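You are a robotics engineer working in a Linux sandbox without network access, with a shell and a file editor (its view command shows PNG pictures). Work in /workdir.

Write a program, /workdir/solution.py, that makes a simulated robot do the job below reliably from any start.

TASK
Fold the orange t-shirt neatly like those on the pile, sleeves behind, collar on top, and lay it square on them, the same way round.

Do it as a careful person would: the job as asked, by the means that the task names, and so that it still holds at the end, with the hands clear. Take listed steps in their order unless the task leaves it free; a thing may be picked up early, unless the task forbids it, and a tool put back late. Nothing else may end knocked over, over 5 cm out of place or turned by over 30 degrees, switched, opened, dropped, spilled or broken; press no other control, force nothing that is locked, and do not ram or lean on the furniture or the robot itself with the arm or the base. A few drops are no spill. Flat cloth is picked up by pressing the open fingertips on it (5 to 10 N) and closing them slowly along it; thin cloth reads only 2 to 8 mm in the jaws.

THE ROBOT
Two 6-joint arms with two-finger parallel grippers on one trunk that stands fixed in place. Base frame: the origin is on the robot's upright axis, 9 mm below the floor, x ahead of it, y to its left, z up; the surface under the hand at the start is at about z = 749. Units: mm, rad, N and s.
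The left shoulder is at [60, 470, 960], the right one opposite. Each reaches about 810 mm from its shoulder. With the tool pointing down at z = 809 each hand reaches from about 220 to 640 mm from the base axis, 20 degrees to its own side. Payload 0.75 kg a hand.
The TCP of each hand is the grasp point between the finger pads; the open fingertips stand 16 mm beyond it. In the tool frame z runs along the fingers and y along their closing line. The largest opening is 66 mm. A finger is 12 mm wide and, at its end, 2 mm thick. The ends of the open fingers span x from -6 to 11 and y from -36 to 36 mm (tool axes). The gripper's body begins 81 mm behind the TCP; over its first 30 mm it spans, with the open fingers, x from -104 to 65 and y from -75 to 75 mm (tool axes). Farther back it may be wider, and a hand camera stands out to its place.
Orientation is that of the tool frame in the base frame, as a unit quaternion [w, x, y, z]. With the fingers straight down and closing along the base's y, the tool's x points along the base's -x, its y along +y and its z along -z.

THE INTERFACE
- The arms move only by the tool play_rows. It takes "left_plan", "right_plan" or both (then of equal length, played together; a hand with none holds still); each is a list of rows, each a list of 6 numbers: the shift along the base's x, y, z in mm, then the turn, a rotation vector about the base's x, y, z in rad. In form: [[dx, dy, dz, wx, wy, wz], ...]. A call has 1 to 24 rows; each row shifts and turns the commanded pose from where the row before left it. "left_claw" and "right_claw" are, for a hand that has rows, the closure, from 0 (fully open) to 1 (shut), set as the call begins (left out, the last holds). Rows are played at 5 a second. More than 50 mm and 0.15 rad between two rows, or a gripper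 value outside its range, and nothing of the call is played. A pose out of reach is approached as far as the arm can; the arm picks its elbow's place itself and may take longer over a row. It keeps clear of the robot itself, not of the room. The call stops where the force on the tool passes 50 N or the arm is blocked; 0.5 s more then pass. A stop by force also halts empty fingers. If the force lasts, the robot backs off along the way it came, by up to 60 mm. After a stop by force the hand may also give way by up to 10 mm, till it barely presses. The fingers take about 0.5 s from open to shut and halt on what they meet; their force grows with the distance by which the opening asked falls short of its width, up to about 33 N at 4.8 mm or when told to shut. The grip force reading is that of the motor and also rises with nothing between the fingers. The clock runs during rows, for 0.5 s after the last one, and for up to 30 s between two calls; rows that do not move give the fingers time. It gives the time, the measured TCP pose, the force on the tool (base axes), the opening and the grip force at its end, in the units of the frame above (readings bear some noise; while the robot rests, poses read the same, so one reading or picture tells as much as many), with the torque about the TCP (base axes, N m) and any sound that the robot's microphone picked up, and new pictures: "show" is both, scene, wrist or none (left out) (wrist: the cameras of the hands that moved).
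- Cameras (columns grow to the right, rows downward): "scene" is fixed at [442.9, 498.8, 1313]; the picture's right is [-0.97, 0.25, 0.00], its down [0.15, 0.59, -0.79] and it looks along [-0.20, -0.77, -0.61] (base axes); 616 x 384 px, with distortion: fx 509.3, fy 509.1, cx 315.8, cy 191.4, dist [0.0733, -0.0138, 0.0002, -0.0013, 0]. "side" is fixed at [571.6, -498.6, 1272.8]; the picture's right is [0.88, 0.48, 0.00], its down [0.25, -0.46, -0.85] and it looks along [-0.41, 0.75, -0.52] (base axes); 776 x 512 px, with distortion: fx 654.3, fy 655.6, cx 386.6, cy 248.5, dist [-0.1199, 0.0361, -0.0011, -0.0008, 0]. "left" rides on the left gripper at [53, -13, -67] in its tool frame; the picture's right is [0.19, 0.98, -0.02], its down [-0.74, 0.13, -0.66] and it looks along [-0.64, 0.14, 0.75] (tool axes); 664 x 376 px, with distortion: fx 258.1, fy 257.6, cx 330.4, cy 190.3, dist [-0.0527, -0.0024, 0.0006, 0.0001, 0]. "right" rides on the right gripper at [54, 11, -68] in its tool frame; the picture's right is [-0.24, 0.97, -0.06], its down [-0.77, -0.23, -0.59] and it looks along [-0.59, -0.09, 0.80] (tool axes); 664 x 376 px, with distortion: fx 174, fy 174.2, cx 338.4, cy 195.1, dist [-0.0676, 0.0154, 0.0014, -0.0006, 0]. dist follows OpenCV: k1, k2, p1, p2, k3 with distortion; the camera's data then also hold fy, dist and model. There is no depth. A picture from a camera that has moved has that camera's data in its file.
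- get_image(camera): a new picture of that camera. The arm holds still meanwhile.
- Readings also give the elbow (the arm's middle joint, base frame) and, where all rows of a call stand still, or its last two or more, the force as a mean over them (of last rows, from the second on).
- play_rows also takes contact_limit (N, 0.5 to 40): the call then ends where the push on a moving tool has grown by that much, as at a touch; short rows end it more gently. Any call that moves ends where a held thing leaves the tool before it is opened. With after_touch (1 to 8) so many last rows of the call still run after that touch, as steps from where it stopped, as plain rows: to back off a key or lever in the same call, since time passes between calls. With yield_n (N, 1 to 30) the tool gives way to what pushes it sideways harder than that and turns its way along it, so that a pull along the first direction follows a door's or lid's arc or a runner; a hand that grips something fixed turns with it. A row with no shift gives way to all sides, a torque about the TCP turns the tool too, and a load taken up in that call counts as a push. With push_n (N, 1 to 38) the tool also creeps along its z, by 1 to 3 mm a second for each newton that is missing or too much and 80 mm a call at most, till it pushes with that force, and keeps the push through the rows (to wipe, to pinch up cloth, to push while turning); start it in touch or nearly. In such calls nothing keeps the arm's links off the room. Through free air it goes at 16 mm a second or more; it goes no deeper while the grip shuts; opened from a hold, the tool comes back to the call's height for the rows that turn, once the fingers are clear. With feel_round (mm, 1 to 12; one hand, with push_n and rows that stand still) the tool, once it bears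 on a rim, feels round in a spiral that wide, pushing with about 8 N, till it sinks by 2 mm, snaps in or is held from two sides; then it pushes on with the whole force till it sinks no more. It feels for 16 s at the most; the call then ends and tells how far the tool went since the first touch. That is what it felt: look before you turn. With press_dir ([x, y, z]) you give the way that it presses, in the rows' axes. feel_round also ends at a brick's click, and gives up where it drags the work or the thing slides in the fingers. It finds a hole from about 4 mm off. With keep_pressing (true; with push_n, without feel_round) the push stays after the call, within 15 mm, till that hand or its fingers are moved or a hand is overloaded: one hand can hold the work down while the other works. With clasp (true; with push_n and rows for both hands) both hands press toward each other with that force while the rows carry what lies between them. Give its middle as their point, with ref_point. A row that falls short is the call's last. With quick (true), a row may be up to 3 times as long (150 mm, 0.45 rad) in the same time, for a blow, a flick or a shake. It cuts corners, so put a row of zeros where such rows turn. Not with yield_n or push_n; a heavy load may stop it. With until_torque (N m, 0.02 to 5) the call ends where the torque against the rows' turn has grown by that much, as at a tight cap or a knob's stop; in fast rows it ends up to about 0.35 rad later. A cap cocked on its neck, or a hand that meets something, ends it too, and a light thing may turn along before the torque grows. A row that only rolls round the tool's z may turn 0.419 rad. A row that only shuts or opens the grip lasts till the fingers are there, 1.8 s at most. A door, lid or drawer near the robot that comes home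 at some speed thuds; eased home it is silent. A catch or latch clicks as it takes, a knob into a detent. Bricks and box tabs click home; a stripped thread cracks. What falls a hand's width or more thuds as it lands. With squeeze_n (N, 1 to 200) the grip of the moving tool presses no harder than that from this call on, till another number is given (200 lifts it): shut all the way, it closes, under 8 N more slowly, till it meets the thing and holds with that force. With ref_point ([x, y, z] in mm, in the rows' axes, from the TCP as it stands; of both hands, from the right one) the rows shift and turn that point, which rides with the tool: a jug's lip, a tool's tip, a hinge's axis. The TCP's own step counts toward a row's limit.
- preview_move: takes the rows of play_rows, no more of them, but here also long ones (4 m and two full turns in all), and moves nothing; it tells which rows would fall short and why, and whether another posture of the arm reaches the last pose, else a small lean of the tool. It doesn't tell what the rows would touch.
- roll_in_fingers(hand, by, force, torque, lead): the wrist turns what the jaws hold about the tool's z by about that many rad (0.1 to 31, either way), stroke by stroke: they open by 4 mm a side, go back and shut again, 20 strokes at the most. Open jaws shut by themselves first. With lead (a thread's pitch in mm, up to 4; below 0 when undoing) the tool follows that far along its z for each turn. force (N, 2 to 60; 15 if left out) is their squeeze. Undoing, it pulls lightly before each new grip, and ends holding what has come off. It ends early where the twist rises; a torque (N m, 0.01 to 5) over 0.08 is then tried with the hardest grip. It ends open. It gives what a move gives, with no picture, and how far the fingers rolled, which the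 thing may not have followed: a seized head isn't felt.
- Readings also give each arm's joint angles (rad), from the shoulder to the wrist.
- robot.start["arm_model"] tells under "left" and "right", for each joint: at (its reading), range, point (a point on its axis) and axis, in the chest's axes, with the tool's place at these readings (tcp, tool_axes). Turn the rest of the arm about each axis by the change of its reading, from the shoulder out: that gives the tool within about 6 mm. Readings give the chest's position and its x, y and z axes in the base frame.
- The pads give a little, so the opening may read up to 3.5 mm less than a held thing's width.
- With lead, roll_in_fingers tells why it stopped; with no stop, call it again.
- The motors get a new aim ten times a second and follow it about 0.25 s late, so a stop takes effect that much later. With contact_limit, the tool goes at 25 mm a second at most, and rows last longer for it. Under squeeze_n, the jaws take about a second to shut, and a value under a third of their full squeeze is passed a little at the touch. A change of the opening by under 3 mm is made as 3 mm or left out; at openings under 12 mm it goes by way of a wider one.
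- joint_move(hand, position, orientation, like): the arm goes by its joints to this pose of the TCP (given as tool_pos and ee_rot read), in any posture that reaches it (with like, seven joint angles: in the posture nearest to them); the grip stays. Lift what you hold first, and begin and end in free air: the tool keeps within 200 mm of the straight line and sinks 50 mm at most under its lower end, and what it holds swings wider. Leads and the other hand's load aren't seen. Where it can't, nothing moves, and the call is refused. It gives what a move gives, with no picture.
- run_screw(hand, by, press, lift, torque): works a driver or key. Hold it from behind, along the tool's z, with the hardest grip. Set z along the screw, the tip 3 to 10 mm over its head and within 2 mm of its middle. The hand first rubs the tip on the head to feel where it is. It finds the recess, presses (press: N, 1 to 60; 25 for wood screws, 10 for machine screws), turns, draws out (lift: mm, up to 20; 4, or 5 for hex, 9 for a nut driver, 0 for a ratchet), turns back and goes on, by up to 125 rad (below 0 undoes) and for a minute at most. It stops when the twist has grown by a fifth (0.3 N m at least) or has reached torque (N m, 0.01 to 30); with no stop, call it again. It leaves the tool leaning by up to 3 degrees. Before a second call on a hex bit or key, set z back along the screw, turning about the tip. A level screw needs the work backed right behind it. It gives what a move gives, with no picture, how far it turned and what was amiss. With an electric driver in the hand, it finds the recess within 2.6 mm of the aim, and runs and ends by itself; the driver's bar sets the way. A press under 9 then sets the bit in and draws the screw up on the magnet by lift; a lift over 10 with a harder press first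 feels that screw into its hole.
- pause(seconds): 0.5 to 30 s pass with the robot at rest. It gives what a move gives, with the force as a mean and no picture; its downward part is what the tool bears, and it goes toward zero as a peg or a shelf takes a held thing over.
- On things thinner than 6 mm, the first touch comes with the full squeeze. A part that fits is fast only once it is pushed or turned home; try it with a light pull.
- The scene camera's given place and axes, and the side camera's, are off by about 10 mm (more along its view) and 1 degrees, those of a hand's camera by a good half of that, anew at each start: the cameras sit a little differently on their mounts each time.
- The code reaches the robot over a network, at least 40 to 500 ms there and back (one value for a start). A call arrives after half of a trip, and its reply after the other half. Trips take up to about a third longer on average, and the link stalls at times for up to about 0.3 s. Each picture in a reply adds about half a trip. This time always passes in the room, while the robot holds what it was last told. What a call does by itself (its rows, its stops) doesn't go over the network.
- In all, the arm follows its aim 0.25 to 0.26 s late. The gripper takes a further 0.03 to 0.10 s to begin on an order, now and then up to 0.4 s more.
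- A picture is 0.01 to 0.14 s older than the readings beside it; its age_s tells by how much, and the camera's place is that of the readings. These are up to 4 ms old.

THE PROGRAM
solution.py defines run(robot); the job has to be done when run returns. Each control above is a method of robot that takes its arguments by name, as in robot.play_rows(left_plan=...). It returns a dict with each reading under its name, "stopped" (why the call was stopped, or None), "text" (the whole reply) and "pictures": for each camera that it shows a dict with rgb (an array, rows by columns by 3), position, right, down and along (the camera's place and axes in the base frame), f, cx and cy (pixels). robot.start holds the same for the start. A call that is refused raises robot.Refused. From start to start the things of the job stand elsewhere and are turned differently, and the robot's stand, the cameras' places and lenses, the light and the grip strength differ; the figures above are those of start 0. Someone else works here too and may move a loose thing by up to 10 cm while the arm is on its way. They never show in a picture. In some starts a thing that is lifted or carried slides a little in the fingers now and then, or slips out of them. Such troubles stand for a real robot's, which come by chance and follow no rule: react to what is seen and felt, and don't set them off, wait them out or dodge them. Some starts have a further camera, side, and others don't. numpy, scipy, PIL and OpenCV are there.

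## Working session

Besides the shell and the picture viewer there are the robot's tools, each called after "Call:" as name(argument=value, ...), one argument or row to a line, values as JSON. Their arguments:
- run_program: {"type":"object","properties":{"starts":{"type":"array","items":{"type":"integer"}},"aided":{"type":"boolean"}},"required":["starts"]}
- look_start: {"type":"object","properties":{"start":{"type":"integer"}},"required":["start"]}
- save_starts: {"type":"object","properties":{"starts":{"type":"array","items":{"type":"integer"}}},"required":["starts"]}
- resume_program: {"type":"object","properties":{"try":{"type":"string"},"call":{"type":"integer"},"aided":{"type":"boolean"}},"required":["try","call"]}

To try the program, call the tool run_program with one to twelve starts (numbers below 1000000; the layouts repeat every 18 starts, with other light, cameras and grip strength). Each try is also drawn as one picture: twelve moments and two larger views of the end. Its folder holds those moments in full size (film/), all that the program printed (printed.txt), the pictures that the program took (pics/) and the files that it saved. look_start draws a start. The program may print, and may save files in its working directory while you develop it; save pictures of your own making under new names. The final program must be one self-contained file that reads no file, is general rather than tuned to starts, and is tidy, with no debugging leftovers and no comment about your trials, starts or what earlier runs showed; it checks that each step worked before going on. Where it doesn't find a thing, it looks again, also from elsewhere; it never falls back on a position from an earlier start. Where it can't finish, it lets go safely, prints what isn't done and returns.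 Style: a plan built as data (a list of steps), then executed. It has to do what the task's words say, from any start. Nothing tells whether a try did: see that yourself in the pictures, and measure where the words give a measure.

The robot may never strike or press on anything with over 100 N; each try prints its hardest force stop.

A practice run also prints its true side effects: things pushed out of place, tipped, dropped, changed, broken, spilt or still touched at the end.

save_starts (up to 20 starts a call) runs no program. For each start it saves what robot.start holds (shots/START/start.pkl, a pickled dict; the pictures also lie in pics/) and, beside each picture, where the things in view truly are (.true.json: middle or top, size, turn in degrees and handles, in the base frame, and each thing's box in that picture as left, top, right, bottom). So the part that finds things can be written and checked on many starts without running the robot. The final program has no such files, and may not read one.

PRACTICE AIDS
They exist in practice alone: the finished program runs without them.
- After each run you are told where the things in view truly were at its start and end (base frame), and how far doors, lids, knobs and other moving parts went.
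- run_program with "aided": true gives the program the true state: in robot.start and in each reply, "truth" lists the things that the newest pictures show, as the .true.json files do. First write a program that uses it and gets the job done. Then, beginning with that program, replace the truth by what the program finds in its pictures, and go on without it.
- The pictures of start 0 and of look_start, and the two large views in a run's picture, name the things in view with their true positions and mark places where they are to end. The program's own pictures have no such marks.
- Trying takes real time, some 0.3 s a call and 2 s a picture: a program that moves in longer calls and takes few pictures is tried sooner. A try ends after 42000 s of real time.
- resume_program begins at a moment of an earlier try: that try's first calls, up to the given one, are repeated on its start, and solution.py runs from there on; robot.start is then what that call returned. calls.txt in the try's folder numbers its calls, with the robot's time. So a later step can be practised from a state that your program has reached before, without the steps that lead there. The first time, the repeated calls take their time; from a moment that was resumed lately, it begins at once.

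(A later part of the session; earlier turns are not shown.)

```bash
cd /workdir && ls && wc -l src/*.py dev2.py var.py solution.py && cat var.py && cat src/d_job.py
```

```text
cal.py
cal2.py
cal_fit.pkl
crop.py
dev.py
dev2.py
drag.py
e10.py
e12.py
e14.py
e15.py
e16.py
e17.py
e18.py
e19.py
e2.py
e3.py
e4.py
e5.py
e5lib.py
e7.py
e8.py
e9.py
ed.py
errs.py
exp.py
fe.py
l2
lg
lib0.py
looks.py
mk
mk.py
mk2.py
mkprev.py
mock.py
mock2.py
mont.py
offl.py
old
ov.py
pics
rs
runs
seg.py
seq.py
shots
sm
solution.py
src
src_ctx5
start0
state2.py
steps.py
stk.py
strips.py
t_cal.py
t_chart.py
t_clear.py
t_col.py
t_cov.py
t_edge.py
t_end.py
t_fw.py
t_gap.py
t_hem.py
t_hull.py
t_lat.py
t_lat2.py
t_lv.py
t_pat.py
t_pk.py
t_sh.py
t_stack.py
t_tip.py
t_tip2.py
t_wr.py
tabmap.py
top.py
util.py
v
var.py
var_base.py
x1.py
   207 src/a_geom.py
   118 src/b2_chart.py
   211 src/b_vision.py
   112 src/c_motion.py
   476 src/d_job.py
    93 dev2.py
     2 var.py
  1219 solution.py
  2438 total
def variant(k):
    return dict(narrow=28 if k in (9,0,4,8,1,6) else 18)
# ---------------------------------------------------------------- the job

# Heights over the table (mm) between which each thing's edge is looked for.
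FLAT, STRIP, PILE, ON_PILE = (2,), (3, 9), (14, 30), (50, 62)
PILE_TOP = 41.0

# Where the hands look from to measure the flat shirt: x, y aside, height, heading inward, lean.
MEASURING_POSES = [(300, 150, 380, 20, 5), (260, 130, 260, 0, 10), (450, 140, 200, -90, -25),
                   (330, 140, 150, 0, 0), (330, 220, 120, 90, 10), (520, 220, 150, 130, 0),
                   (420, 250, 330, 90, 15)]
WORK_MIDDLE = np.array([460.0, 50.0])

# Leans (deg), tried in turn, that set one fingertip on the table while the other stands on the cloth.
PINCH_TILTS = (2.5, 5.5, -0.5)


class Job:
    """What is known of the shirt and the pile, with the moves that fold and the checks that follow them."""

    def __init__(self, robot):
        self.hands = Hands(robot)
        self.table = 740.0          # a first guess; measured with the shirt
        self.shirt = None           # frame in the hem's middle, headed toward the collar
        self.scale = np.ones(2)
        self.cloth = None           # the shirt's patch, as last seen
        self.pile = None            # the pile's box, headed toward the collars
        self.pile_patch = None
        self.home = None            # the frame in which the pile belongs
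        self.stacked = False        # whether the shirt has been laid on the pile
        self.width = None           # what the shirt is folded to
        self.doubted = np.zeros(2)  # where cloth last seemed to have left; found there again, it has not
        self.misses = dict.fromkeys(HANDS, 0)       # pinches in a row that came up empty

    # ------------------------------------------------ looking

    def spot(self, place, colour, heights, within=200, cameras=CAMERAS):
        """The patch nearest to a place in the newest pictures, or None."""
        patches = find_patches(self.hands.views(cameras), colour, self.table + np.array(heights))
        patches = sorted(patches, key=lambda patch: np.linalg.norm(patch.middle - place))
        return patches[0] if patches and np.linalg.norm(patches[0].middle - place) < within else None

    def survey(self, place, colour, heights):
        """Looks at a place with both hands, from elsewhere too if the thing doesn't show."""
        for x, aside, height in ((340, 210, 300), (270, 270, 360), (430, 260, 300)):
            poses = {}
            for hand in HANDS:
                tip = np.array([x, place[1] + SIDE[hand] * aside, self.table + height])
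                way = place - tip[:2]
                tilt = np.arctan2(np.linalg.norm(way) + 55, height + 90) - 38 * DEG
                poses[hand] = Pose(tip, lean(way, tilt) * yawed(heading(way)))
            self.hands.swing(poses, opening=JAW, show="both")
            patch = self.spot(place, colour, heights)
            if patch:
                return patch
        raise Failed("the cameras don't show the cloth")

    def look_down(self, frame):
        """Looks at a folded shirt's place from above, between the right hand's fingers."""
        yaw = wrap(2 * frame.angle) / 2
        pose = Pose(above(frame.origin - 55 * unit(yaw), self.table + 310), yawed(yaw))
        self.hands.swing({**self.left_aside(), "right": pose}, opening=JAW, show="both")

    def left_aside(self):
        return {"left": Pose(np.array([300, 280, self.table + 300]), yawed(-1.2))}

    def measure_shirt(self):
        """Measures the flat shirt from many sides, and by it the errors of the arms and cameras."""
        hands, sightings = self.hands, []
        for errors in [hands.scene_errors] + [arm.errors for arm in hands.arms.values()]:
            errors[:] = 0
        for spot in MEASURING_POSES:
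            x, aside, height, inward, tilt = spot
            yaws = {hand: -SIDE[hand] * inward * DEG for hand in HANDS}
            hands.swing({hand: Pose(np.array([x, 30 + SIDE[hand] * aside, self.table + height]),
                                    lean(unit(yaw), tilt * DEG) * yawed(yaw)) for hand, yaw in yaws.items()},
                        opening=JAW, hold=1, show="both" if spot is MEASURING_POSES[-1] else "wrist")
            for view in hands.views():
                rays = view.edge_rays(view.blobs_near(orange_mask(view.rgb), self.table, WORK_MIDDLE, 380), 6)
                if len(rays) > 20:
                    sightings.append((view, rays))
        if len(sightings) < 6:
            raise Failed("the cameras don't show the orange shirt")
        points = np.vstack([view.on_plane(rays, self.table)[0] for view, rays in sightings])
        guesses = [Frame(np.median(points, axis=0), turn * DEG).moved(-LENGTH / 2) for turn in range(0, 360, 45)]
        rough = place_shirt(points, 1, guesses)[0]
        shirt, z, scale, misses = calibrate(hands.arms.values(), sightings, rough, self.table)
        note("cal", shirt.origin, shirt.angle / DEG, z, scale * 100, np.array(misses))
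        if max(misses) > 4:
            raise Failed("the pictures of the shirt don't agree")
        self.shirt, self.table, self.scale = shirt, z - FLAT[0], scale
        self.cloth = (self.spot(shirt.at(LENGTH / 2, 0), orange_mask, FLAT)
                      or self.survey(shirt.at(LENGTH / 2, 0), orange_mask, FLAT))

    def find_pile(self):
        """Finds the pile where it belongs, its size and the end at which its collars lie."""
        places = [self.home] if self.home else []
        for place in places + [Frame((420, -380), -0.5), Frame((330, -520), -1.0), Frame((580, -300), 0)]:
            for within in (300, 80):
                self.look_down(place)
                patch = self.spot(place.origin, pile_mask, PILE, within)
                if not patch:
                    break
                box = fit_box(patch, 0)
                if box.width > box.length:
                    box = fit_box(patch, box.frame.angle + np.pi / 2)
                place = box.frame
            if patch and 0.4 < box.length / LENGTH < 0.6 and 0.33 < box.width / LENGTH < 0.5:
                break
        else:
            raise Failed("the cameras don't show the pile")
        front, rear = collar_marks(self.hands.views(["right"])[0], box, self.table + PILE_TOP)
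        note("pile", box, front * 1000, rear * 1000)
        if rear > 1.3 * front:
            box = box._replace(frame=box.frame.moved(0, turn=np.pi))
        self.pile, self.pile_patch, self.home = box, patch, box.frame
        self.width = self.width or np.clip(box.width, 172, 184)

    def see_shirt(self, folds):
        """Finds the shirt again after so many side folds; gives its width below the sleeves."""
        self.cloth = self.survey(self.shirt.at(LENGTH / 2, 0), orange_mask, STRIP if folds == 2 else FLAT)
        if folds == 2:
            box = fit_box(self.cloth, self.shirt.angle)
            note("strip", box, [self.between_edges(box.frame, u)[1] * 2 // 1 for u in (-180, -90, 0, 90, 160)])
            if box.width < self.width + 45:
                self.shirt = box.frame.moved(-box.length / 2)
                return box.width
        folds = min(folds, 1)
        guesses = [self.shirt, Frame(self.cloth.middle, self.shirt.angle).moved(-LENGTH / 2, 45 * folds)]
        self.shirt, fold, miss = place_shirt(self.cloth.edge, self.scale, guesses, *[self.width / 2] * folds)
        note("shirt", self.shirt.origin, self.shirt.angle / DEG, fold, miss)
        return 2 * max(self.between_edges(self.shirt, u)[1] for u in (50, 200))

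    # ------------------------------------------------ handling cloth

    def hover(self, poses, opening, patch):
        """Brings the hands over their places, and makes sure that the cloth still lies there."""
        self.hands.swing(poses, opening=opening, show="both")
        if np.linalg.norm(patch.middle - self.doubted) > 10 and has_moved(patch, self.hands.views()):
            self.doubted = patch.middle
            raise Failed("the cloth was moved")
        self.hands.true_up(poses)

    def empty_hands(self):
        return [hand for hand in HANDS if self.hands.opening(hand) < 0.7]

    def pinch(self, rise=0.0):
        self.hands.shift(HANDS, rise * UP, opening=0, hold=2, pace=5, show=SHOW)
        for hand in self.empty_hands():
            self.misses[hand] += 1
        if self.empty_hands():
            raise Failed("the fingers closed on nothing")
        self.misses = dict.fromkeys(HANDS, 0)

    def haul(self, *stages, pace=40, show="none"):
        """Takes held cloth along paths; if a hand loses it on the way, the other lays it back."""
        done = [dict(self.hands.aim)]
        for stage in stages:
            if self.empty_hands():
                self.hands.follow(done[::-1], pace=pace)
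                raise Failed("the cloth slipped out of the fingers")
            self.hands.follow(stage, pace=pace, show=show)
            done += stage

    def let_go(self):
        """Opens the hands a little and lifts those that are near the table."""
        for hand in HANDS:
            with suppress(Stopped, self.hands.robot.Refused):
                self.hands.shift([hand], opening=max(24, self.hands.opening(hand)), hold=1)
        for hand, aim in list(self.hands.aim.items()):
            with suppress(Stopped, self.hands.robot.Refused):
                self.hands.shift([hand], max(0, self.table + 130 - aim.tip[2]) * UP, pace=30)

    def at_sides(self, frame, u, height, v, skew, tilt, roll):
        """Both hands at u and v to either side, leaning inward by tilt and ahead by skew, rolled (deg)."""
        poses = {}
        for hand, side in SIDE.items():
            inward = frame.angle - side * (90 - skew) * DEG
            poses[hand] = Pose(above(frame.at(u, side * v), self.table + height),
                               lean(unit(inward), tilt * DEG) * yawed(inward + side * roll * DEG))
        return poses

    def level(self, poses, askew=0.0):
        """The poses leaned into reach so that both fingertips of a hand stay about equally high."""
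        return {hand: self.hands.arms[hand].within_reach(pose, askew) for hand, pose in poses.items()}

    def between_edges(self, frame, u):
        """The frame midway between the cloth's side edges at u, and how far they lie from it."""
        edges = side_edges(self.cloth, frame, u)
        return frame.moved(u, (edges[1] - edges[-1]) / 2), (edges[1] + edges[-1]) / 2

    # ------------------------------------------------ the side folds

    def slide_shirt(self, folds, goal, presses, yaws, bulge=(0, 0)):
        """Presses on the shirt with both hands and slides it, kept taut, into the frame goal."""
        start, end = self.shirt.moved(LENGTH / 2), goal.moved(LENGTH / 2)
        if start.near(end, 15, 4):
            return
        for frame in (goal, self.shirt):
            presses = {hand: frame.local(self.hands.arms[hand].nearest_on_table(frame.at(*press)))
                       for hand, press in presses.items()}
        way = np.mean([np.linalg.norm(goal.at(*press) - self.shirt.at(*press)) for press in presses.values()])
        size, apart = min(1, way / 150), normed(presses["left"] - presses["right"])

        def poses(share, heights):
            frame, taut = start.toward(end, share), share ** 0.4
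            frame = Frame(frame.origin + size * np.sin(np.pi * share) * np.array(bulge), frame.angle).moved(-LENGTH / 2)
            turn, spread = wrap(frame.angle - end.angle), 7 * size * taut * apart
            return self.level({hand: Pose(above(frame.at(*presses[hand] + side * spread), heights[hand] - folds * taut),
                                          yawed(yaws[hand] * DEG + turn)) for hand, side in SIDE.items()}, 0.15)

        self.hover(poses(0, dict.fromkeys(HANDS, self.table + 60)), 40, self.cloth)
        self.hands.press(HANDS, 63 - 1.5 * folds, 7 + 0.75 * folds)
        heights = {hand: self.hands.aim[hand].tip[2] for hand in HANDS}
        stages = 6 + int(abs(wrap(end.angle - start.angle)) / 0.16)
        self.shirt = goal
        self.hands.follow([poses(share, heights) for share in np.linspace(0, 1, stages + 1)[1:]])
        self.hands.shift(HANDS, 70 * UP)

    def shirt_slid(self, folds, goal, **_):
        self.see_shirt(folds)
        return self.shirt.moved(LENGTH / 2).near(goal.moved(LENGTH / 2), 40, 12)

    def fold_side(self, side):
        """Pinches the hem's corner and the cuff on one side and lays them over onto the back."""
        opening, bite = 36, 23
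        shirt, out = self.shirt, side * unit(self.shirt.angle + np.pi / 2)
        edges = {"left": self.scale * (315, 238), "right": self.scale * (45, 166)}
        yaws = {"left": shirt.angle - np.pi, "right": shirt.angle}
        seen = {hand: np.clip(side_edges(self.cloth, shirt, u)[side], v - 32 - 15 * self.misses[hand], v + 3)
                for hand, (u, v) in edges.items()}
        drawn = shirt.moved(0, side * opening / 2)      # the closing fingers draw the shirt outward

        def poses(turn, height, tilt=0.0, inward=0.0):
            result = {}
            for hand, (u, v) in edges.items():
                radius = v - bite - self.width / 2 + 7
                place = drawn.at(u, side * (seen[hand] - bite - radius * (1 - np.cos(turn)) - inward))
                result[hand] = Pose(above(place, self.table + height + 0.8 * radius * np.sin(turn)),
                                    lean(out, tilt * DEG) * yawed(yaws[hand]))
            return result

        self.hover(self.level({hand: poses(0, 40, -PINCH_TILTS[self.misses[hand] % 3])[hand] for hand in HANDS}),
                   opening, self.cloth)
        self.hands.press(HANDS, 46, 9)
        self.pinch(1)
        arc = [poses(np.pi * t, 5 + 10 * t, 20 * max(0, 2 * t - 1)) for t in np.linspace(0, 1, 13)[1:]]
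        self.shirt = drawn
        self.haul(arc[:4], arc[4:])
        self.hands.shift(HANDS, opening=20, hold=1)
        self.hands.follow([poses(np.pi, 25, 15, 22), poses(np.pi, 80, 10, 35)], pace=20)

    def side_folded(self, side):
        if side > 0:
            return self.see_shirt(1) < CUT["hem"][1] + self.width / 2 + 35
        return self.see_shirt(2) < self.width + 35

    # ------------------------------------------------ the pile

    def pile_goal(self):
        """Where the pile lies in line with the folded strip, collar to collar."""
        return self.shirt.moved(LENGTH + 20 + self.pile.length / 2, turn=np.pi)

    def see_pile(self):
        """Finds the pile again, by the orange shirt once that lies on it."""
        colour, heights, cameras = (packet_mask, ON_PILE, ["right"]) if self.stacked else (pile_mask, PILE, CAMERAS)
        self.look_down(self.pile.frame)
        self.pile_patch = (self.spot(self.pile.frame.origin, colour, heights, cameras=cameras)
                           or self.survey(self.pile.frame.origin, colour, heights))
        self.pile = fit_box(self.pile_patch, self.pile.frame.angle)

    def fetch_pile(self):
        """Presses the right hand's open fingers into the pile and slides it up to the shirt."""
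        if self.pile.frame is self.home:
            self.find_pile()
        start, end = self.pile.frame.moved(5), self.pile_goal().moved(5)
        if start.near(end, 15, 6):
            return
        end.origin += 18 * normed(end.origin - start.origin)        # the soft pile trails the fingers
        turn = wrap(end.angle - start.angle)
        middle_yaw = 0.4 + wrap(2 * (start.angle + turn / 2 - 0.4)) / 2
        swerve = 0.45 * max(0, end.local(start.origin)[0]) * end.axes[0]        # round the shirt's collar

        def pose(share, height):
            tip = above(start.toward(end, share).origin - np.sin(np.pi * share) * swerve, self.table + height)
            return self.level({"right": Pose(tip, yawed(middle_yaw + 1.05 * (share - 0.5) * turn))})

        self.hover({**self.left_aside(), **pose(0, 105)}, JAW, self.pile_patch)
        self.hands.go(pose(0, 19), pace=20)
        self.pile = self.pile._replace(frame=self.pile_goal())
        self.hands.follow([pose(share, 19) for share in np.linspace(0, 1, 9)[1:]], pace=30)
        self.hands.go(pose(1, 120))

    def pile_fetched(self):
        if self.pile.frame is self.home:
            return False
        self.see_pile()
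        note("fetched", self.pile, self.pile_goal().local(self.pile.frame.origin), wrap(self.pile.frame.angle - self.pile_goal().angle) / DEG)
        return self.pile.frame.near(self.pile_goal(), 28, 10)

    def fold_onto_pile(self):
        """Draws the strip by its shoulders onto the pile, as far as its hem, and lays the upper half back over.

        The hem trails all the way: hung free, the strip would unfold; dragged flat, it would roll up the top shirt."""
        strip, grip, opening = fit_box(self.cloth, self.shirt.angle + np.pi), 34, 44
        lane, half = self.between_edges(strip.frame, grip - strip.length / 2)
        v, edge = max(half - 8, 73), self.pile.frame.moved(self.pile.length / 2, -4)
        back, end, low = grip + 29 - LENGTH * self.scale[0], -4 - grip, STAND_TOP + 28 - self.table - PILE_TOP

        def over_pile(*keys):
            """Poses from u, shift to the left, height, narrowing, skew and roll; closer hands lean more."""
            return [self.at_sides(edge.moved(u, aside), 0, PILE_TOP + height, v - narrow, skew,
                                  34 + 0.48 * narrow + np.interp(roll, (-25, -10, 32, 85), (-6, 0, 0, 4)), roll)
                    for u, aside, height, narrow, skew, roll in keys]

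        self.hover(self.level(self.at_sides(lane, 0, 40, half + 12 - opening / 2, 2, 12, -70)), opening, self.cloth)
        self.hands.press(HANDS, 38, 7)
        self.pinch(-4)
        self.haul([self.at_sides(lane, 0, 8, v, 2, 12, -70), self.at_sides(lane, 0, 45, v, 4, 15, -60),
                   self.at_sides(lane, -5, 100, v, 5, 20, -50)] + over_pile((10, 0, 150, 0, 5, -25)), pace=30)
        self.hands.true_up(HANDS, UP)
        self.haul(over_pile((-50, -4, 205, 0, 2, 5), (-75, -6, 245, 0, 2, 30)), pace=25, show="both")
        drift = hem_offset(self.hands.views(HANDS), edge.moved(88, 11), self.table + 6)
        steer, n = np.clip(-6 - 1.2 * drift, -55, 35), VAR["narrow"]
        note("lifted", drift, steer)
        self.haul(over_pile((-115, steer, 285, 0, 0, 20), (-142, steer, 300, 0, 0, 15)), pace=20, show=SHOW2)
        note("steep")
        self.hands.drop_trim(HANDS)
        self.haul(over_pile((-220, 0.9 * steer, 235, 0, 0, 5), (-278, 0.8 * steer, 160, 0, -2, -5),
                            (-305, 0.7 * steer, low, 0, -4, -10), (back, 0.6 * steer, low, 0, -4, -10),
                            (back + 45, 0.2 * steer, 145, 0, -4, 20)), pace=35)
        self.hands.true_up(HANDS, UP)
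        # The hands are closest while the hanging sleeves touch down, so that these fall inward.
        lay = over_pile(*curve([(back + 50, 0, 150, 0, -4, 20), (end - 200, 0, 182, n, 0, 25),
                                (end - 140, 0, 163, n, 2, 25), (end - 90, 0, 126, 0.8 * n, 4, 32),
                                (end - 35, 0, 72, 0.1 * n, 6, 55), (end + 8, 0, 24, -2, 8, 85)]))
        self.haul(lay[:2], pace=30, show=SHOW2)
        note("drawn")
        self.hands.drop_trim(HANDS)
        self.haul(lay[2:], pace=30)
        self.stacked = True
        self.hands.shift(HANDS, opening=20, hold=1)
        self.hands.follow([self.at_sides(edge, end + 8, PILE_TOP + 32, v + 34, 8, 38, 85),
                           self.at_sides(edge, end, PILE_TOP + 95, v + 55, 8, 30, 85)], pace=25)

    def folded_on_pile(self):
        pile = self.pile
        self.see_pile()
        if not self.stacked:
            self.see_shirt(2)
            return False
        note("stacked", self.pile, pile.frame.local(self.pile.frame.origin), wrap(self.pile.frame.angle - pile.frame.angle) / DEG, misfit(self.pile, pile))
        if misfit(self.pile, pile) > 25:
            raise Failed(f"its size or edges are {misfit(self.pile, pile):.0f} mm off the pile's")
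        return True

    def pat_flat(self):
        """Pats down the folded shirt's collar, and its sides where the sleeves lie under it."""
        frame = self.pile.frame
        spots = [(-65, 48), (-10, 48), (45, 48), (58, 0), (45, -48), (-10, -48), (-65, -48)]
        path = [self.level({"right": Pose(above(frame.at(*spot), self.table + PILE_TOP + height),
                                          yawed(wrap(2 * frame.angle) / 2))})
                for spot in spots for height in (65, 6, 6, 70)]
        self.hands.swing(path[0], opening=44)
        self.hands.follow(path[1:], pace=25)

    def still_square(self):
        packet = self.pile
        self.see_pile()
        note("patted", self.pile)
        return self.pile.frame.near(packet.frame, 20, 8)

    def return_pile(self):
        """Pushes the pile by its side toward its place, first off the robot's stand if the hand needs the room."""
        start, gap, dent = self.pile.frame, 20, 12
        if start.near(self.home, 20, 12):
            return
        way = self.home.origin - start.origin
        detours = [Frame(start.origin + 0.4 * np.linalg.norm(way) * unit(heading(way) - turn * DEG), start.angle)
                   for turn in range(0, 91, 5)]
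        for goal in [self.home] + detours:
            stand = pushing_stand(self.pile, goal)
            if start.outer(stand).at(-gap, 0)[0] > NEAREST - 6:
                break

        def pose(share, ahead, height):
            frame = start.on_arc(goal, share).outer(stand)
            return self.level({"right": Pose(above(frame.at(ahead, 0), self.table + height),
                                             lean(frame.axes[0], 12 * DEG) * yawed(frame.angle))}, 0.15)

        note("moved push", stand.origin, stand.angle / DEG, goal.origin, goal.angle / DEG)
        self.hover({**self.left_aside(), **pose(0, -gap, 110)}, JAW, self.pile_patch)
        self.hands.follow([pose(0, -gap, 3), pose(0, dent, 3)], pace=20, show=SHOW2)
        self.pile = self.pile._replace(frame=goal)
        self.hands.follow([pose(share, dent, 3) for share in np.linspace(0, 1, 9)[1:]], pace=20, show=SHOW2)
        self.hands.follow([pose(1, -gap, 8), pose(1, -gap - 10, 120)])

    def pile_returned(self):
        self.see_pile()
        note("returned", self.pile, self.home.local(self.pile.frame.origin), wrap(self.pile.frame.angle - self.home.angle) / DEG)
        return self.pile.frame.near(self.home, 22, 14)


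# ---------------------------------------------------------------- the plan

# A step that fails is tried again, beginning so many steps back.
Step = namedtuple("Step", "name act check details back tries", defaults=(None, {}, 0, 4))


def make_plan():
    return [
        Step("measure the shirt", Job.measure_shirt),
        Step("measure the pile", Job.find_pile),
        Step("turn the shirt crosswise", Job.slide_shirt, Job.shirt_slid,
             dict(folds=0, goal=Frame((518, -122), 91 * DEG), bulge=(10, 30),
                  presses={"left": (385, 65), "right": (65, -50)}, yaws={"left": 50, "right": 75})),
        Step("fold in the near side", Job.fold_side, Job.side_folded, dict(side=1), back=1),
        Step("draw the shirt nearer", Job.slide_shirt, Job.shirt_slid,
             dict(folds=1, goal=Frame((332, -130), 90 * DEG),
                  presses={"left": (360, 45), "right": (60, 45)}, yaws={"left": -40, "right": 55})),
        Step("fold in the far side", Job.fold_side, Job.side_folded, dict(side=-1), back=1),
        Step("turn the collar toward the robot", Job.slide_shirt, Job.shirt_slid,
             dict(folds=2, goal=Frame((675, -25), 162 * DEG),
                  presses={"left": (370, 0), "right": (105, 20)}, yaws={"left": 15, "right": 55})),
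        Step("make room for the pile", Job.slide_shirt, Job.shirt_slid,
             dict(folds=2, goal=Frame((795, 266), -138.5 * DEG),
                  presses={"left": (115, -15), "right": (370, 25)}, yaws={"left": -5, "right": 60})),
        Step("slide the pile within reach of both hands", Job.fetch_pile, Job.pile_fetched),
        Step("fold the shirt in half on the pile", Job.fold_onto_pile, Job.folded_on_pile, back=2),
        Step("pat the shirt flat", Job.pat_flat, Job.still_square),
        Step("slide the pile back to its place", Job.return_pile, Job.pile_returned, tries=7),
    ]


def attempt(job, step):
    """Does a step and checks it; gives what went wrong, or None."""
    trouble = None
    note("STEP", step.name)
    try:
        step.act(job, **step.details)
    except Failed as failure:
        trouble = str(failure)
        note("TROUBLE", failure)
        job.let_go()
    if not step.check:
        return trouble
    return None if step.check(job, **step.details) else trouble or "it doesn't look right afterwards"


def execute(job, plan):
    """Works through a plan; gives the steps that are left undone."""
    number, failures = 0, Counter()
    while number < len(plan):
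        step = plan[number]
        try:
            trouble = attempt(job, step)
            failures[number] += bool(trouble)
            if failures[number] == step.tries:
                raise Failed(trouble)
        except (Failed, job.hands.robot.Refused) as failure:
            print(f"Could not {step.name}: {failure}.")
            job.let_go()
            break
        if trouble: note("TROUBLE check")
        number += -step.back if trouble else 1
    return plan[number:]


def run(robot):
    job = Job(robot)
    undone = execute(job, make_plan())
    if len(undone) > 1 and job.pile and job.pile.frame is not job.home:
        undone[-1:] = execute(job, undone[-1:])         # the pile goes back in any case
    if undone:
        print("Not done: " + "; ".join(step.name for step in undone) + ".")
    else:
        print("The orange shirt lies folded on the pile.")
```

```bash
cd /workdir && cat src/a_geom.py src/c_motion.py
```

```text
"""Folds the orange t-shirt like those on the pile and lays it square on them."""
import re
from collections import Counter, namedtuple
from contextlib import suppress

import cv2
import numpy as np
from scipy import ndimage
from scipy.interpolate import PchipInterpolator
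from scipy.optimize import least_squares
from scipy.spatial.transform import Rotation as Rot

HANDS = ("left", "right")
CAMERAS = ("left", "right", "scene")
SIDE = {"left": 1, "right": -1}
TIP = 16.0                  # fingertips beyond the TCP, mm
JAW = 66.0                  # largest opening, mm
NEAREST = 276.0             # least x at which a hand on the table clears the robot's stand, mm
STAND_TOP = 833.0           # height of that stand, mm
DEG = np.pi / 180
UP = np.array([0.0, 0.0, 1.0])
DOWN = Rot.from_matrix(np.diag([-1.0, 1.0, -1.0]))

Pose = namedtuple("Pose", "tip rot")        # fingertips' middle and tool axes


class Failed(Exception):
    """A step did not work."""


# ---------------------------------------------------------------- geometry

def unit(angle):
    return np.array([np.cos(angle), np.sin(angle)])


def wrap(angle):
    return (angle + np.pi) % (2 * np.pi) - np.pi


def heading(v):
    return np.arctan2(v[1], v[0])


def normed(v):
    return v / (np.linalg.norm(v) + 1e-9)


def above(place, z):
    return np.array([place[0], place[1], z], float)


def yawed(angle):
    """Fingers straight down, the hand's camera looking toward this heading."""
    return Rot.from_rotvec(angle * UP) * DOWN


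def lean(direction, angle):
    """The turn that swings downward fingers toward a level direction."""
    return Rot.from_rotvec(angle * normed(np.array([direction[1], -direction[0], 0.0])))


class Frame:
    """A frame in the table's plane: u runs along its heading, v to the left of it."""

    def __init__(self, origin, angle):
        self.origin, self.angle = np.array(origin, float), angle
        self.axes = np.array([unit(angle), unit(angle + np.pi / 2)])

    def at(self, u, v):
        return self.origin + np.array([u, v]) @ self.axes

    def local(self, points):
        return (np.asarray(points) - self.origin) @ self.axes.T

    def moved(self, u, v=0.0, turn=0.0):
        return Frame(self.at(u, v), self.angle + turn)

    def toward(self, other, share):
        return Frame(self.origin + share * (other.origin - self.origin),
                     self.angle + share * wrap(other.angle - self.angle))

    def on_arc(self, other, share):
        turn, chord = wrap(other.angle - self.angle), other.origin - self.origin
        way = share * np.linalg.norm(chord) * unit(heading(chord) + (share - 1) * turn / 2)
        return Frame(self.origin + way, self.angle + share * turn)

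    def inner(self, other):
        """Another frame in this one's axes."""
        return Frame(self.local(other.origin), wrap(other.angle - self.angle))

    def outer(self, inner):
        return self.moved(*inner.origin, inner.angle)

    def near(self, other, mm, degrees):
        return (np.linalg.norm(other.origin - self.origin) < mm
                and abs(wrap(other.angle - self.angle)) < degrees * DEG)


def curve(keys):
    """Key rows, from the first on, with a smoothly fitting row between each two."""
    return PchipInterpolator(np.arange(len(keys)), np.array(keys, float))(np.arange(1, 2 * len(keys) - 1) / 2)


def outline_distance(polygon, points):
    """Signed distance of points from a clockwise polygon, positive outside."""
    edge = np.roll(polygon, -1, 0) - polygon
    rel = points[:, None] - polygon
    along = np.clip((rel * edge).sum(2) / (edge * edge).sum(1), 0, 1)
    gap = rel - along[..., None] * edge
    k = (gap * gap).sum(2).argmin(1)
    gap, edge = gap[np.arange(len(points)), k], edge[k]
    return np.linalg.norm(gap, axis=1) * np.sign(edge[:, 0] * gap[:, 1] - edge[:, 1] * gap[:, 0])


# ---------------------------------------------------------------- arms

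class Arm:
    """One arm's reach, and how far its readings and its camera are off."""

    # Joint zeros (deg), sag at shoulder and wrist (deg), shift of the tool (mm),
    # shift (mm) and turn (deg) of the camera on its bracket.
    SPREAD = np.array([0.7, 0.7, 0.7, 2.5, 2.5, 2.5, 0.4, 0.4, 4, 4, 4, 6, 6, 8, 0.35, 0.35, 0.35])

    def __init__(self, start, hand):
        model = start["arm_model"][hand]
        joints = np.array(model["point"]) + start["chest position"]
        self.shoulder = joints[1]
        self.upper = np.linalg.norm(joints[3] - joints[1])
        self.fore = np.linalg.norm(joints[5] - joints[3])
        self.hand = np.linalg.norm(np.array(model["tcp"]) - model["point"][5]) + TIP
        self.home = self.joint_effects(read_pose(start, hand))
        self.errors = np.zeros(len(self.SPREAD))

    def wrist(self, pose):
        """The wrist's place, from the shoulder."""
        return pose.tip - self.hand * pose.rot.apply(UP) - self.shoulder

    def upper_arm_slope(self, wrist):
        span = np.linalg.norm(wrist)
        cosine = (self.upper ** 2 + span ** 2 - self.fore ** 2) / (2 * self.upper * span)
        return np.arcsin(wrist[2] / span) + np.arccos(np.clip(cosine, -1, 1))

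    def reaches(self, pose):
        wrist = self.wrist(pose)
        return (np.linalg.norm(wrist) < 0.95 * (self.upper + self.fore)
                and self.upper_arm_slope(wrist) > 11 * DEG)

    def within_reach(self, pose, askew=1.0):
        """The pose, leaned outward no more than the reach needs; the less askew, the more about the closing line."""
        if self.reaches(pose):
            return pose
        fingers, away = pose.rot.apply(UP), pose.tip - self.shoulder
        farthest = lean(away, np.interp(away[2], (-180, -80), (43, 75)) * DEG).apply(-UP)
        axis, closing = normed(np.cross(fingers, farthest)), pose.rot.apply([0, 1, 0])
        axis = normed(askew * axis + (1 - askew) * (closing @ axis) * closing)
        for angle in np.linspace(0, np.arccos(min(1, fingers @ farthest)), 40):
            leaned = Pose(pose.tip, Rot.from_rotvec(angle * axis) * pose.rot)
            if self.reaches(leaned):
                break
        return leaned

    def nearest_on_table(self, place):
        """The place nearest to this one at which the fingers can press on the table."""
        way = np.maximum(place, (NEAREST, -np.inf)) - self.shoulder[:2]
        return self.shoulder[:2] + min(1, 685 / np.linalg.norm(way)) * way

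    def spell(self, pose):
        """A pose as place, lean and heading, the heading within half a turn of the arm's."""
        fingers = pose.rot.apply(UP)
        tilt = lean(fingers, np.arccos(np.clip(-fingers[2], -1, 1)))
        azimuth = heading(self.wrist(pose))
        yaw = heading((tilt.inv() * pose.rot).apply([-1, 0, 0]))
        return np.r_[pose.tip, tilt.as_rotvec(), azimuth + wrap(yaw - azimuth)]

    def joint_effects(self, pose):
        """The tool's turn and shift for a degree of each joint zero and of each sag."""
        wrist, tool = self.wrist(pose), pose.rot.apply(UP)
        out, slope = normed(wrist * [1, 1, 0]), self.upper_arm_slope(wrist)
        elbow = self.upper * (np.cos(slope) * out + np.sin(slope) * UP)
        fore, pitch = normed(wrist - elbow), np.cross(UP, out)
        axes = np.array([UP, pitch, pitch, fore, normed(np.cross(fore, tool)), tool,
                         pitch * (wrist @ out - 450) / 400, np.cross(UP, tool)])
        pivots = np.array([0 * UP, 0 * UP, elbow, wrist, wrist, wrist, 0 * UP, wrist])
        return axes * DEG, np.cross(axes, pose.tip - self.shoulder - pivots) * DEG

    def offset(self, effects):
        """The turn and the shift that lead from the read pose to the true one."""
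        joints = self.errors[:8] + [0, 0, 0, 0, 0, 0, 0.6, 0.7]
        return (Rot.from_rotvec(joints @ effects[0]),
                joints @ (effects[1] - self.home[1]) + self.errors[8:11])

    def true_pose(self, read):
        turn, shift = self.offset(self.joint_effects(read))
        return Pose(read.tip + shift, turn * read.rot)

    def as_read(self, true):
        turn, shift = self.offset(self.joint_effects(true))
        return Pose(true.tip - shift, turn.inv() * true.rot)


def read_pose(reply, hand):
    w, x, y, z = reply[hand + "_ee_rot"]
    rot = Rot.from_quat([x, y, z, w])
    return Pose(np.array(reply[hand + "_tool_pos"]) + TIP * rot.apply(UP), rot)


# ---------------------------------------------------------------- motion

class Stopped(Failed):
    """The robot ended a move early."""


class Hands:
    """Moves the hands through true poses and keeps the newest readings."""

    def __init__(self, robot):
        self.robot, self.reply = robot, robot.start
        self.arms = {hand: Arm(robot.start, hand) for hand in HANDS}
        self.sent = {hand: read_pose(robot.start, hand) for hand in HANDS}
        self.aim = {hand: self.pose(hand) for hand in HANDS}
        self.trim = {}              # by hand, what makes up for the soft joints
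        self.drop_trim(HANDS)
        self.scene_errors = np.zeros(6)

    def pose(self, hand):
        return self.arms[hand].true_pose(read_pose(self.reply, hand))

    def opening(self, hand):
        return self.reply[hand + "_grip_width"]

    def push(self, hand):
        return self.reply[hand + "_contact_force"][2]

    def views(self, cameras=CAMERAS):
        """The pictures of these cameras that came with the newest readings."""
        pictures = self.reply["pictures"]
        return [View(name, pictures[name], np.zeros(6), self.arms[name], read_pose(self.reply, name))
                if name in HANDS else View(name, pictures[name], self.scene_errors)
                for name in cameras if name in pictures]

    def rows_to(self, poses, pace):
        """Rows that take each hand on to its pose, equally many for all."""
        steps = {}
        for hand, pose in poses.items():
            arm, trim, old = self.arms[hand], self.trim[hand], self.sent[hand]
            self.aim[hand] = arm.within_reach(pose)
            read = arm.as_read(self.aim[hand])
            new = self.sent[hand] = Pose(read.tip + trim.tip, trim.rot * read.rot)
            shift = new.tip - old.tip - TIP * (new.rot.apply(UP) - old.rot.apply(UP))
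            steps[hand] = np.r_[shift, (new.rot * old.rot.inv()).as_rotvec()]
        count = 1 + int(max(max(np.linalg.norm(step[:3]) / pace, np.linalg.norm(step[3:]) / 0.14)
                            for step in steps.values()))
        return [{hand: (step / count).tolist() for hand, step in steps.items()}] * count

    def follow(self, path, opening=None, pace=45, hold=0, show="none"):
        """Plays a path, a list of poses by hand, setting the opening (mm) as it begins."""
        hands = list(path[0])
        rows = [(k, row) for k, poses in enumerate(path) for row in self.rows_to(poses, pace)]
        rows += [(len(path), {hand: [0.0] * 6 for hand in hands})] * hold
        claws = {} if opening is None else {hand + "_claw": max(0, 1 - opening / JAW) for hand in hands}
        for first in range(0, len(rows), 24):
            plans = {hand + "_plan": [row[hand] for _, row in rows[first:first + 24]] for hand in hands}
            last = first + 24 >= len(rows)
            self.reply = self.robot.play_rows(show=show if last else "none", **plans, **claws)
            short = re.search(r"row (\d+): [^()]*short by ([\d.]+) mm and ([\d.]+) rad", self.reply["text"])
            if self.reply["stopped"] or short:
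                for hand in hands:
                    self.sent[hand], self.aim[hand] = read_pose(self.reply, hand), self.pose(hand)
                self.drop_trim(hands)
                if self.reply["stopped"] or float(short[2]) > 25 or float(short[3]) > 0.25:
                    raise Stopped(self.reply["stopped"] or "an arm can't reach its pose")
                note("TROUBLE short", short[0])
                rest = path[rows[first + int(short[1]) - 1][0] + 1:]
                if rest or not last:
                    self.follow(rest or [{hand: self.aim[hand] for hand in hands}], opening, pace, hold, show)
                return

    def go(self, poses, **how):
        self.follow([poses], **how)

    def shift(self, hands, by=(0, 0, 0), **how):
        self.go({hand: Pose(self.aim[hand].tip + by, self.aim[hand].rot) for hand in hands}, **how)

    def swing(self, poses, **how):
        """Goes through free air, turning each wrist the way round that its range allows."""
        path = [{}, {}, {}]
        for hand, pose in poses.items():
            first, last = (self.arms[hand].spell(end) for end in (self.aim[hand], pose))
            for stage, x in zip(path, np.linspace(first, last, 4)[1:]):
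                stage[hand] = Pose(x[:3], Rot.from_rotvec(x[3:6]) * yawed(x[6]))
        self.drop_trim(poses)
        self.follow(path, **how)

    def drop_trim(self, hands):
        self.trim.update(dict.fromkeys(hands, Pose(np.zeros(3), Rot.identity())))

    def true_up(self, hands, axes=(1, 1, 0)):
        """From the next move on, makes up for how far the hands now rest from their aims."""
        for hand in hands:
            aim, pose, trim = self.aim[hand], self.pose(hand), self.trim[hand]
            shift = trim.tip + 0.7 * (aim.tip - pose.tip) * axes
            turn = trim.rot.as_rotvec() + 0.8 * (aim.rot * pose.rot.inv()).as_rotvec()
            self.trim[hand] = Pose(np.clip(shift, -20, 20), Rot.from_rotvec(np.clip(turn, -0.08, 0.08)))

    def press(self, hands, depth, force):
        """Sinks the hands by about depth, then on until each pushes with about this force."""
        sink = {hand: depth for hand in hands}
        for _ in range(7):
            self.go({hand: Pose(self.aim[hand].tip - sink[hand] * UP, self.aim[hand].rot)
                     for hand in sink}, pace=16)
            missing = {hand: force - self.push(hand) for hand in hands}
            sink = {hand: np.clip(0.8 * lack, -6, 6) for hand, lack in missing.items() if not -6 < lack < 2}
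            if not sink:
                return
        raise Failed("the fingers found no surface to press on")
```

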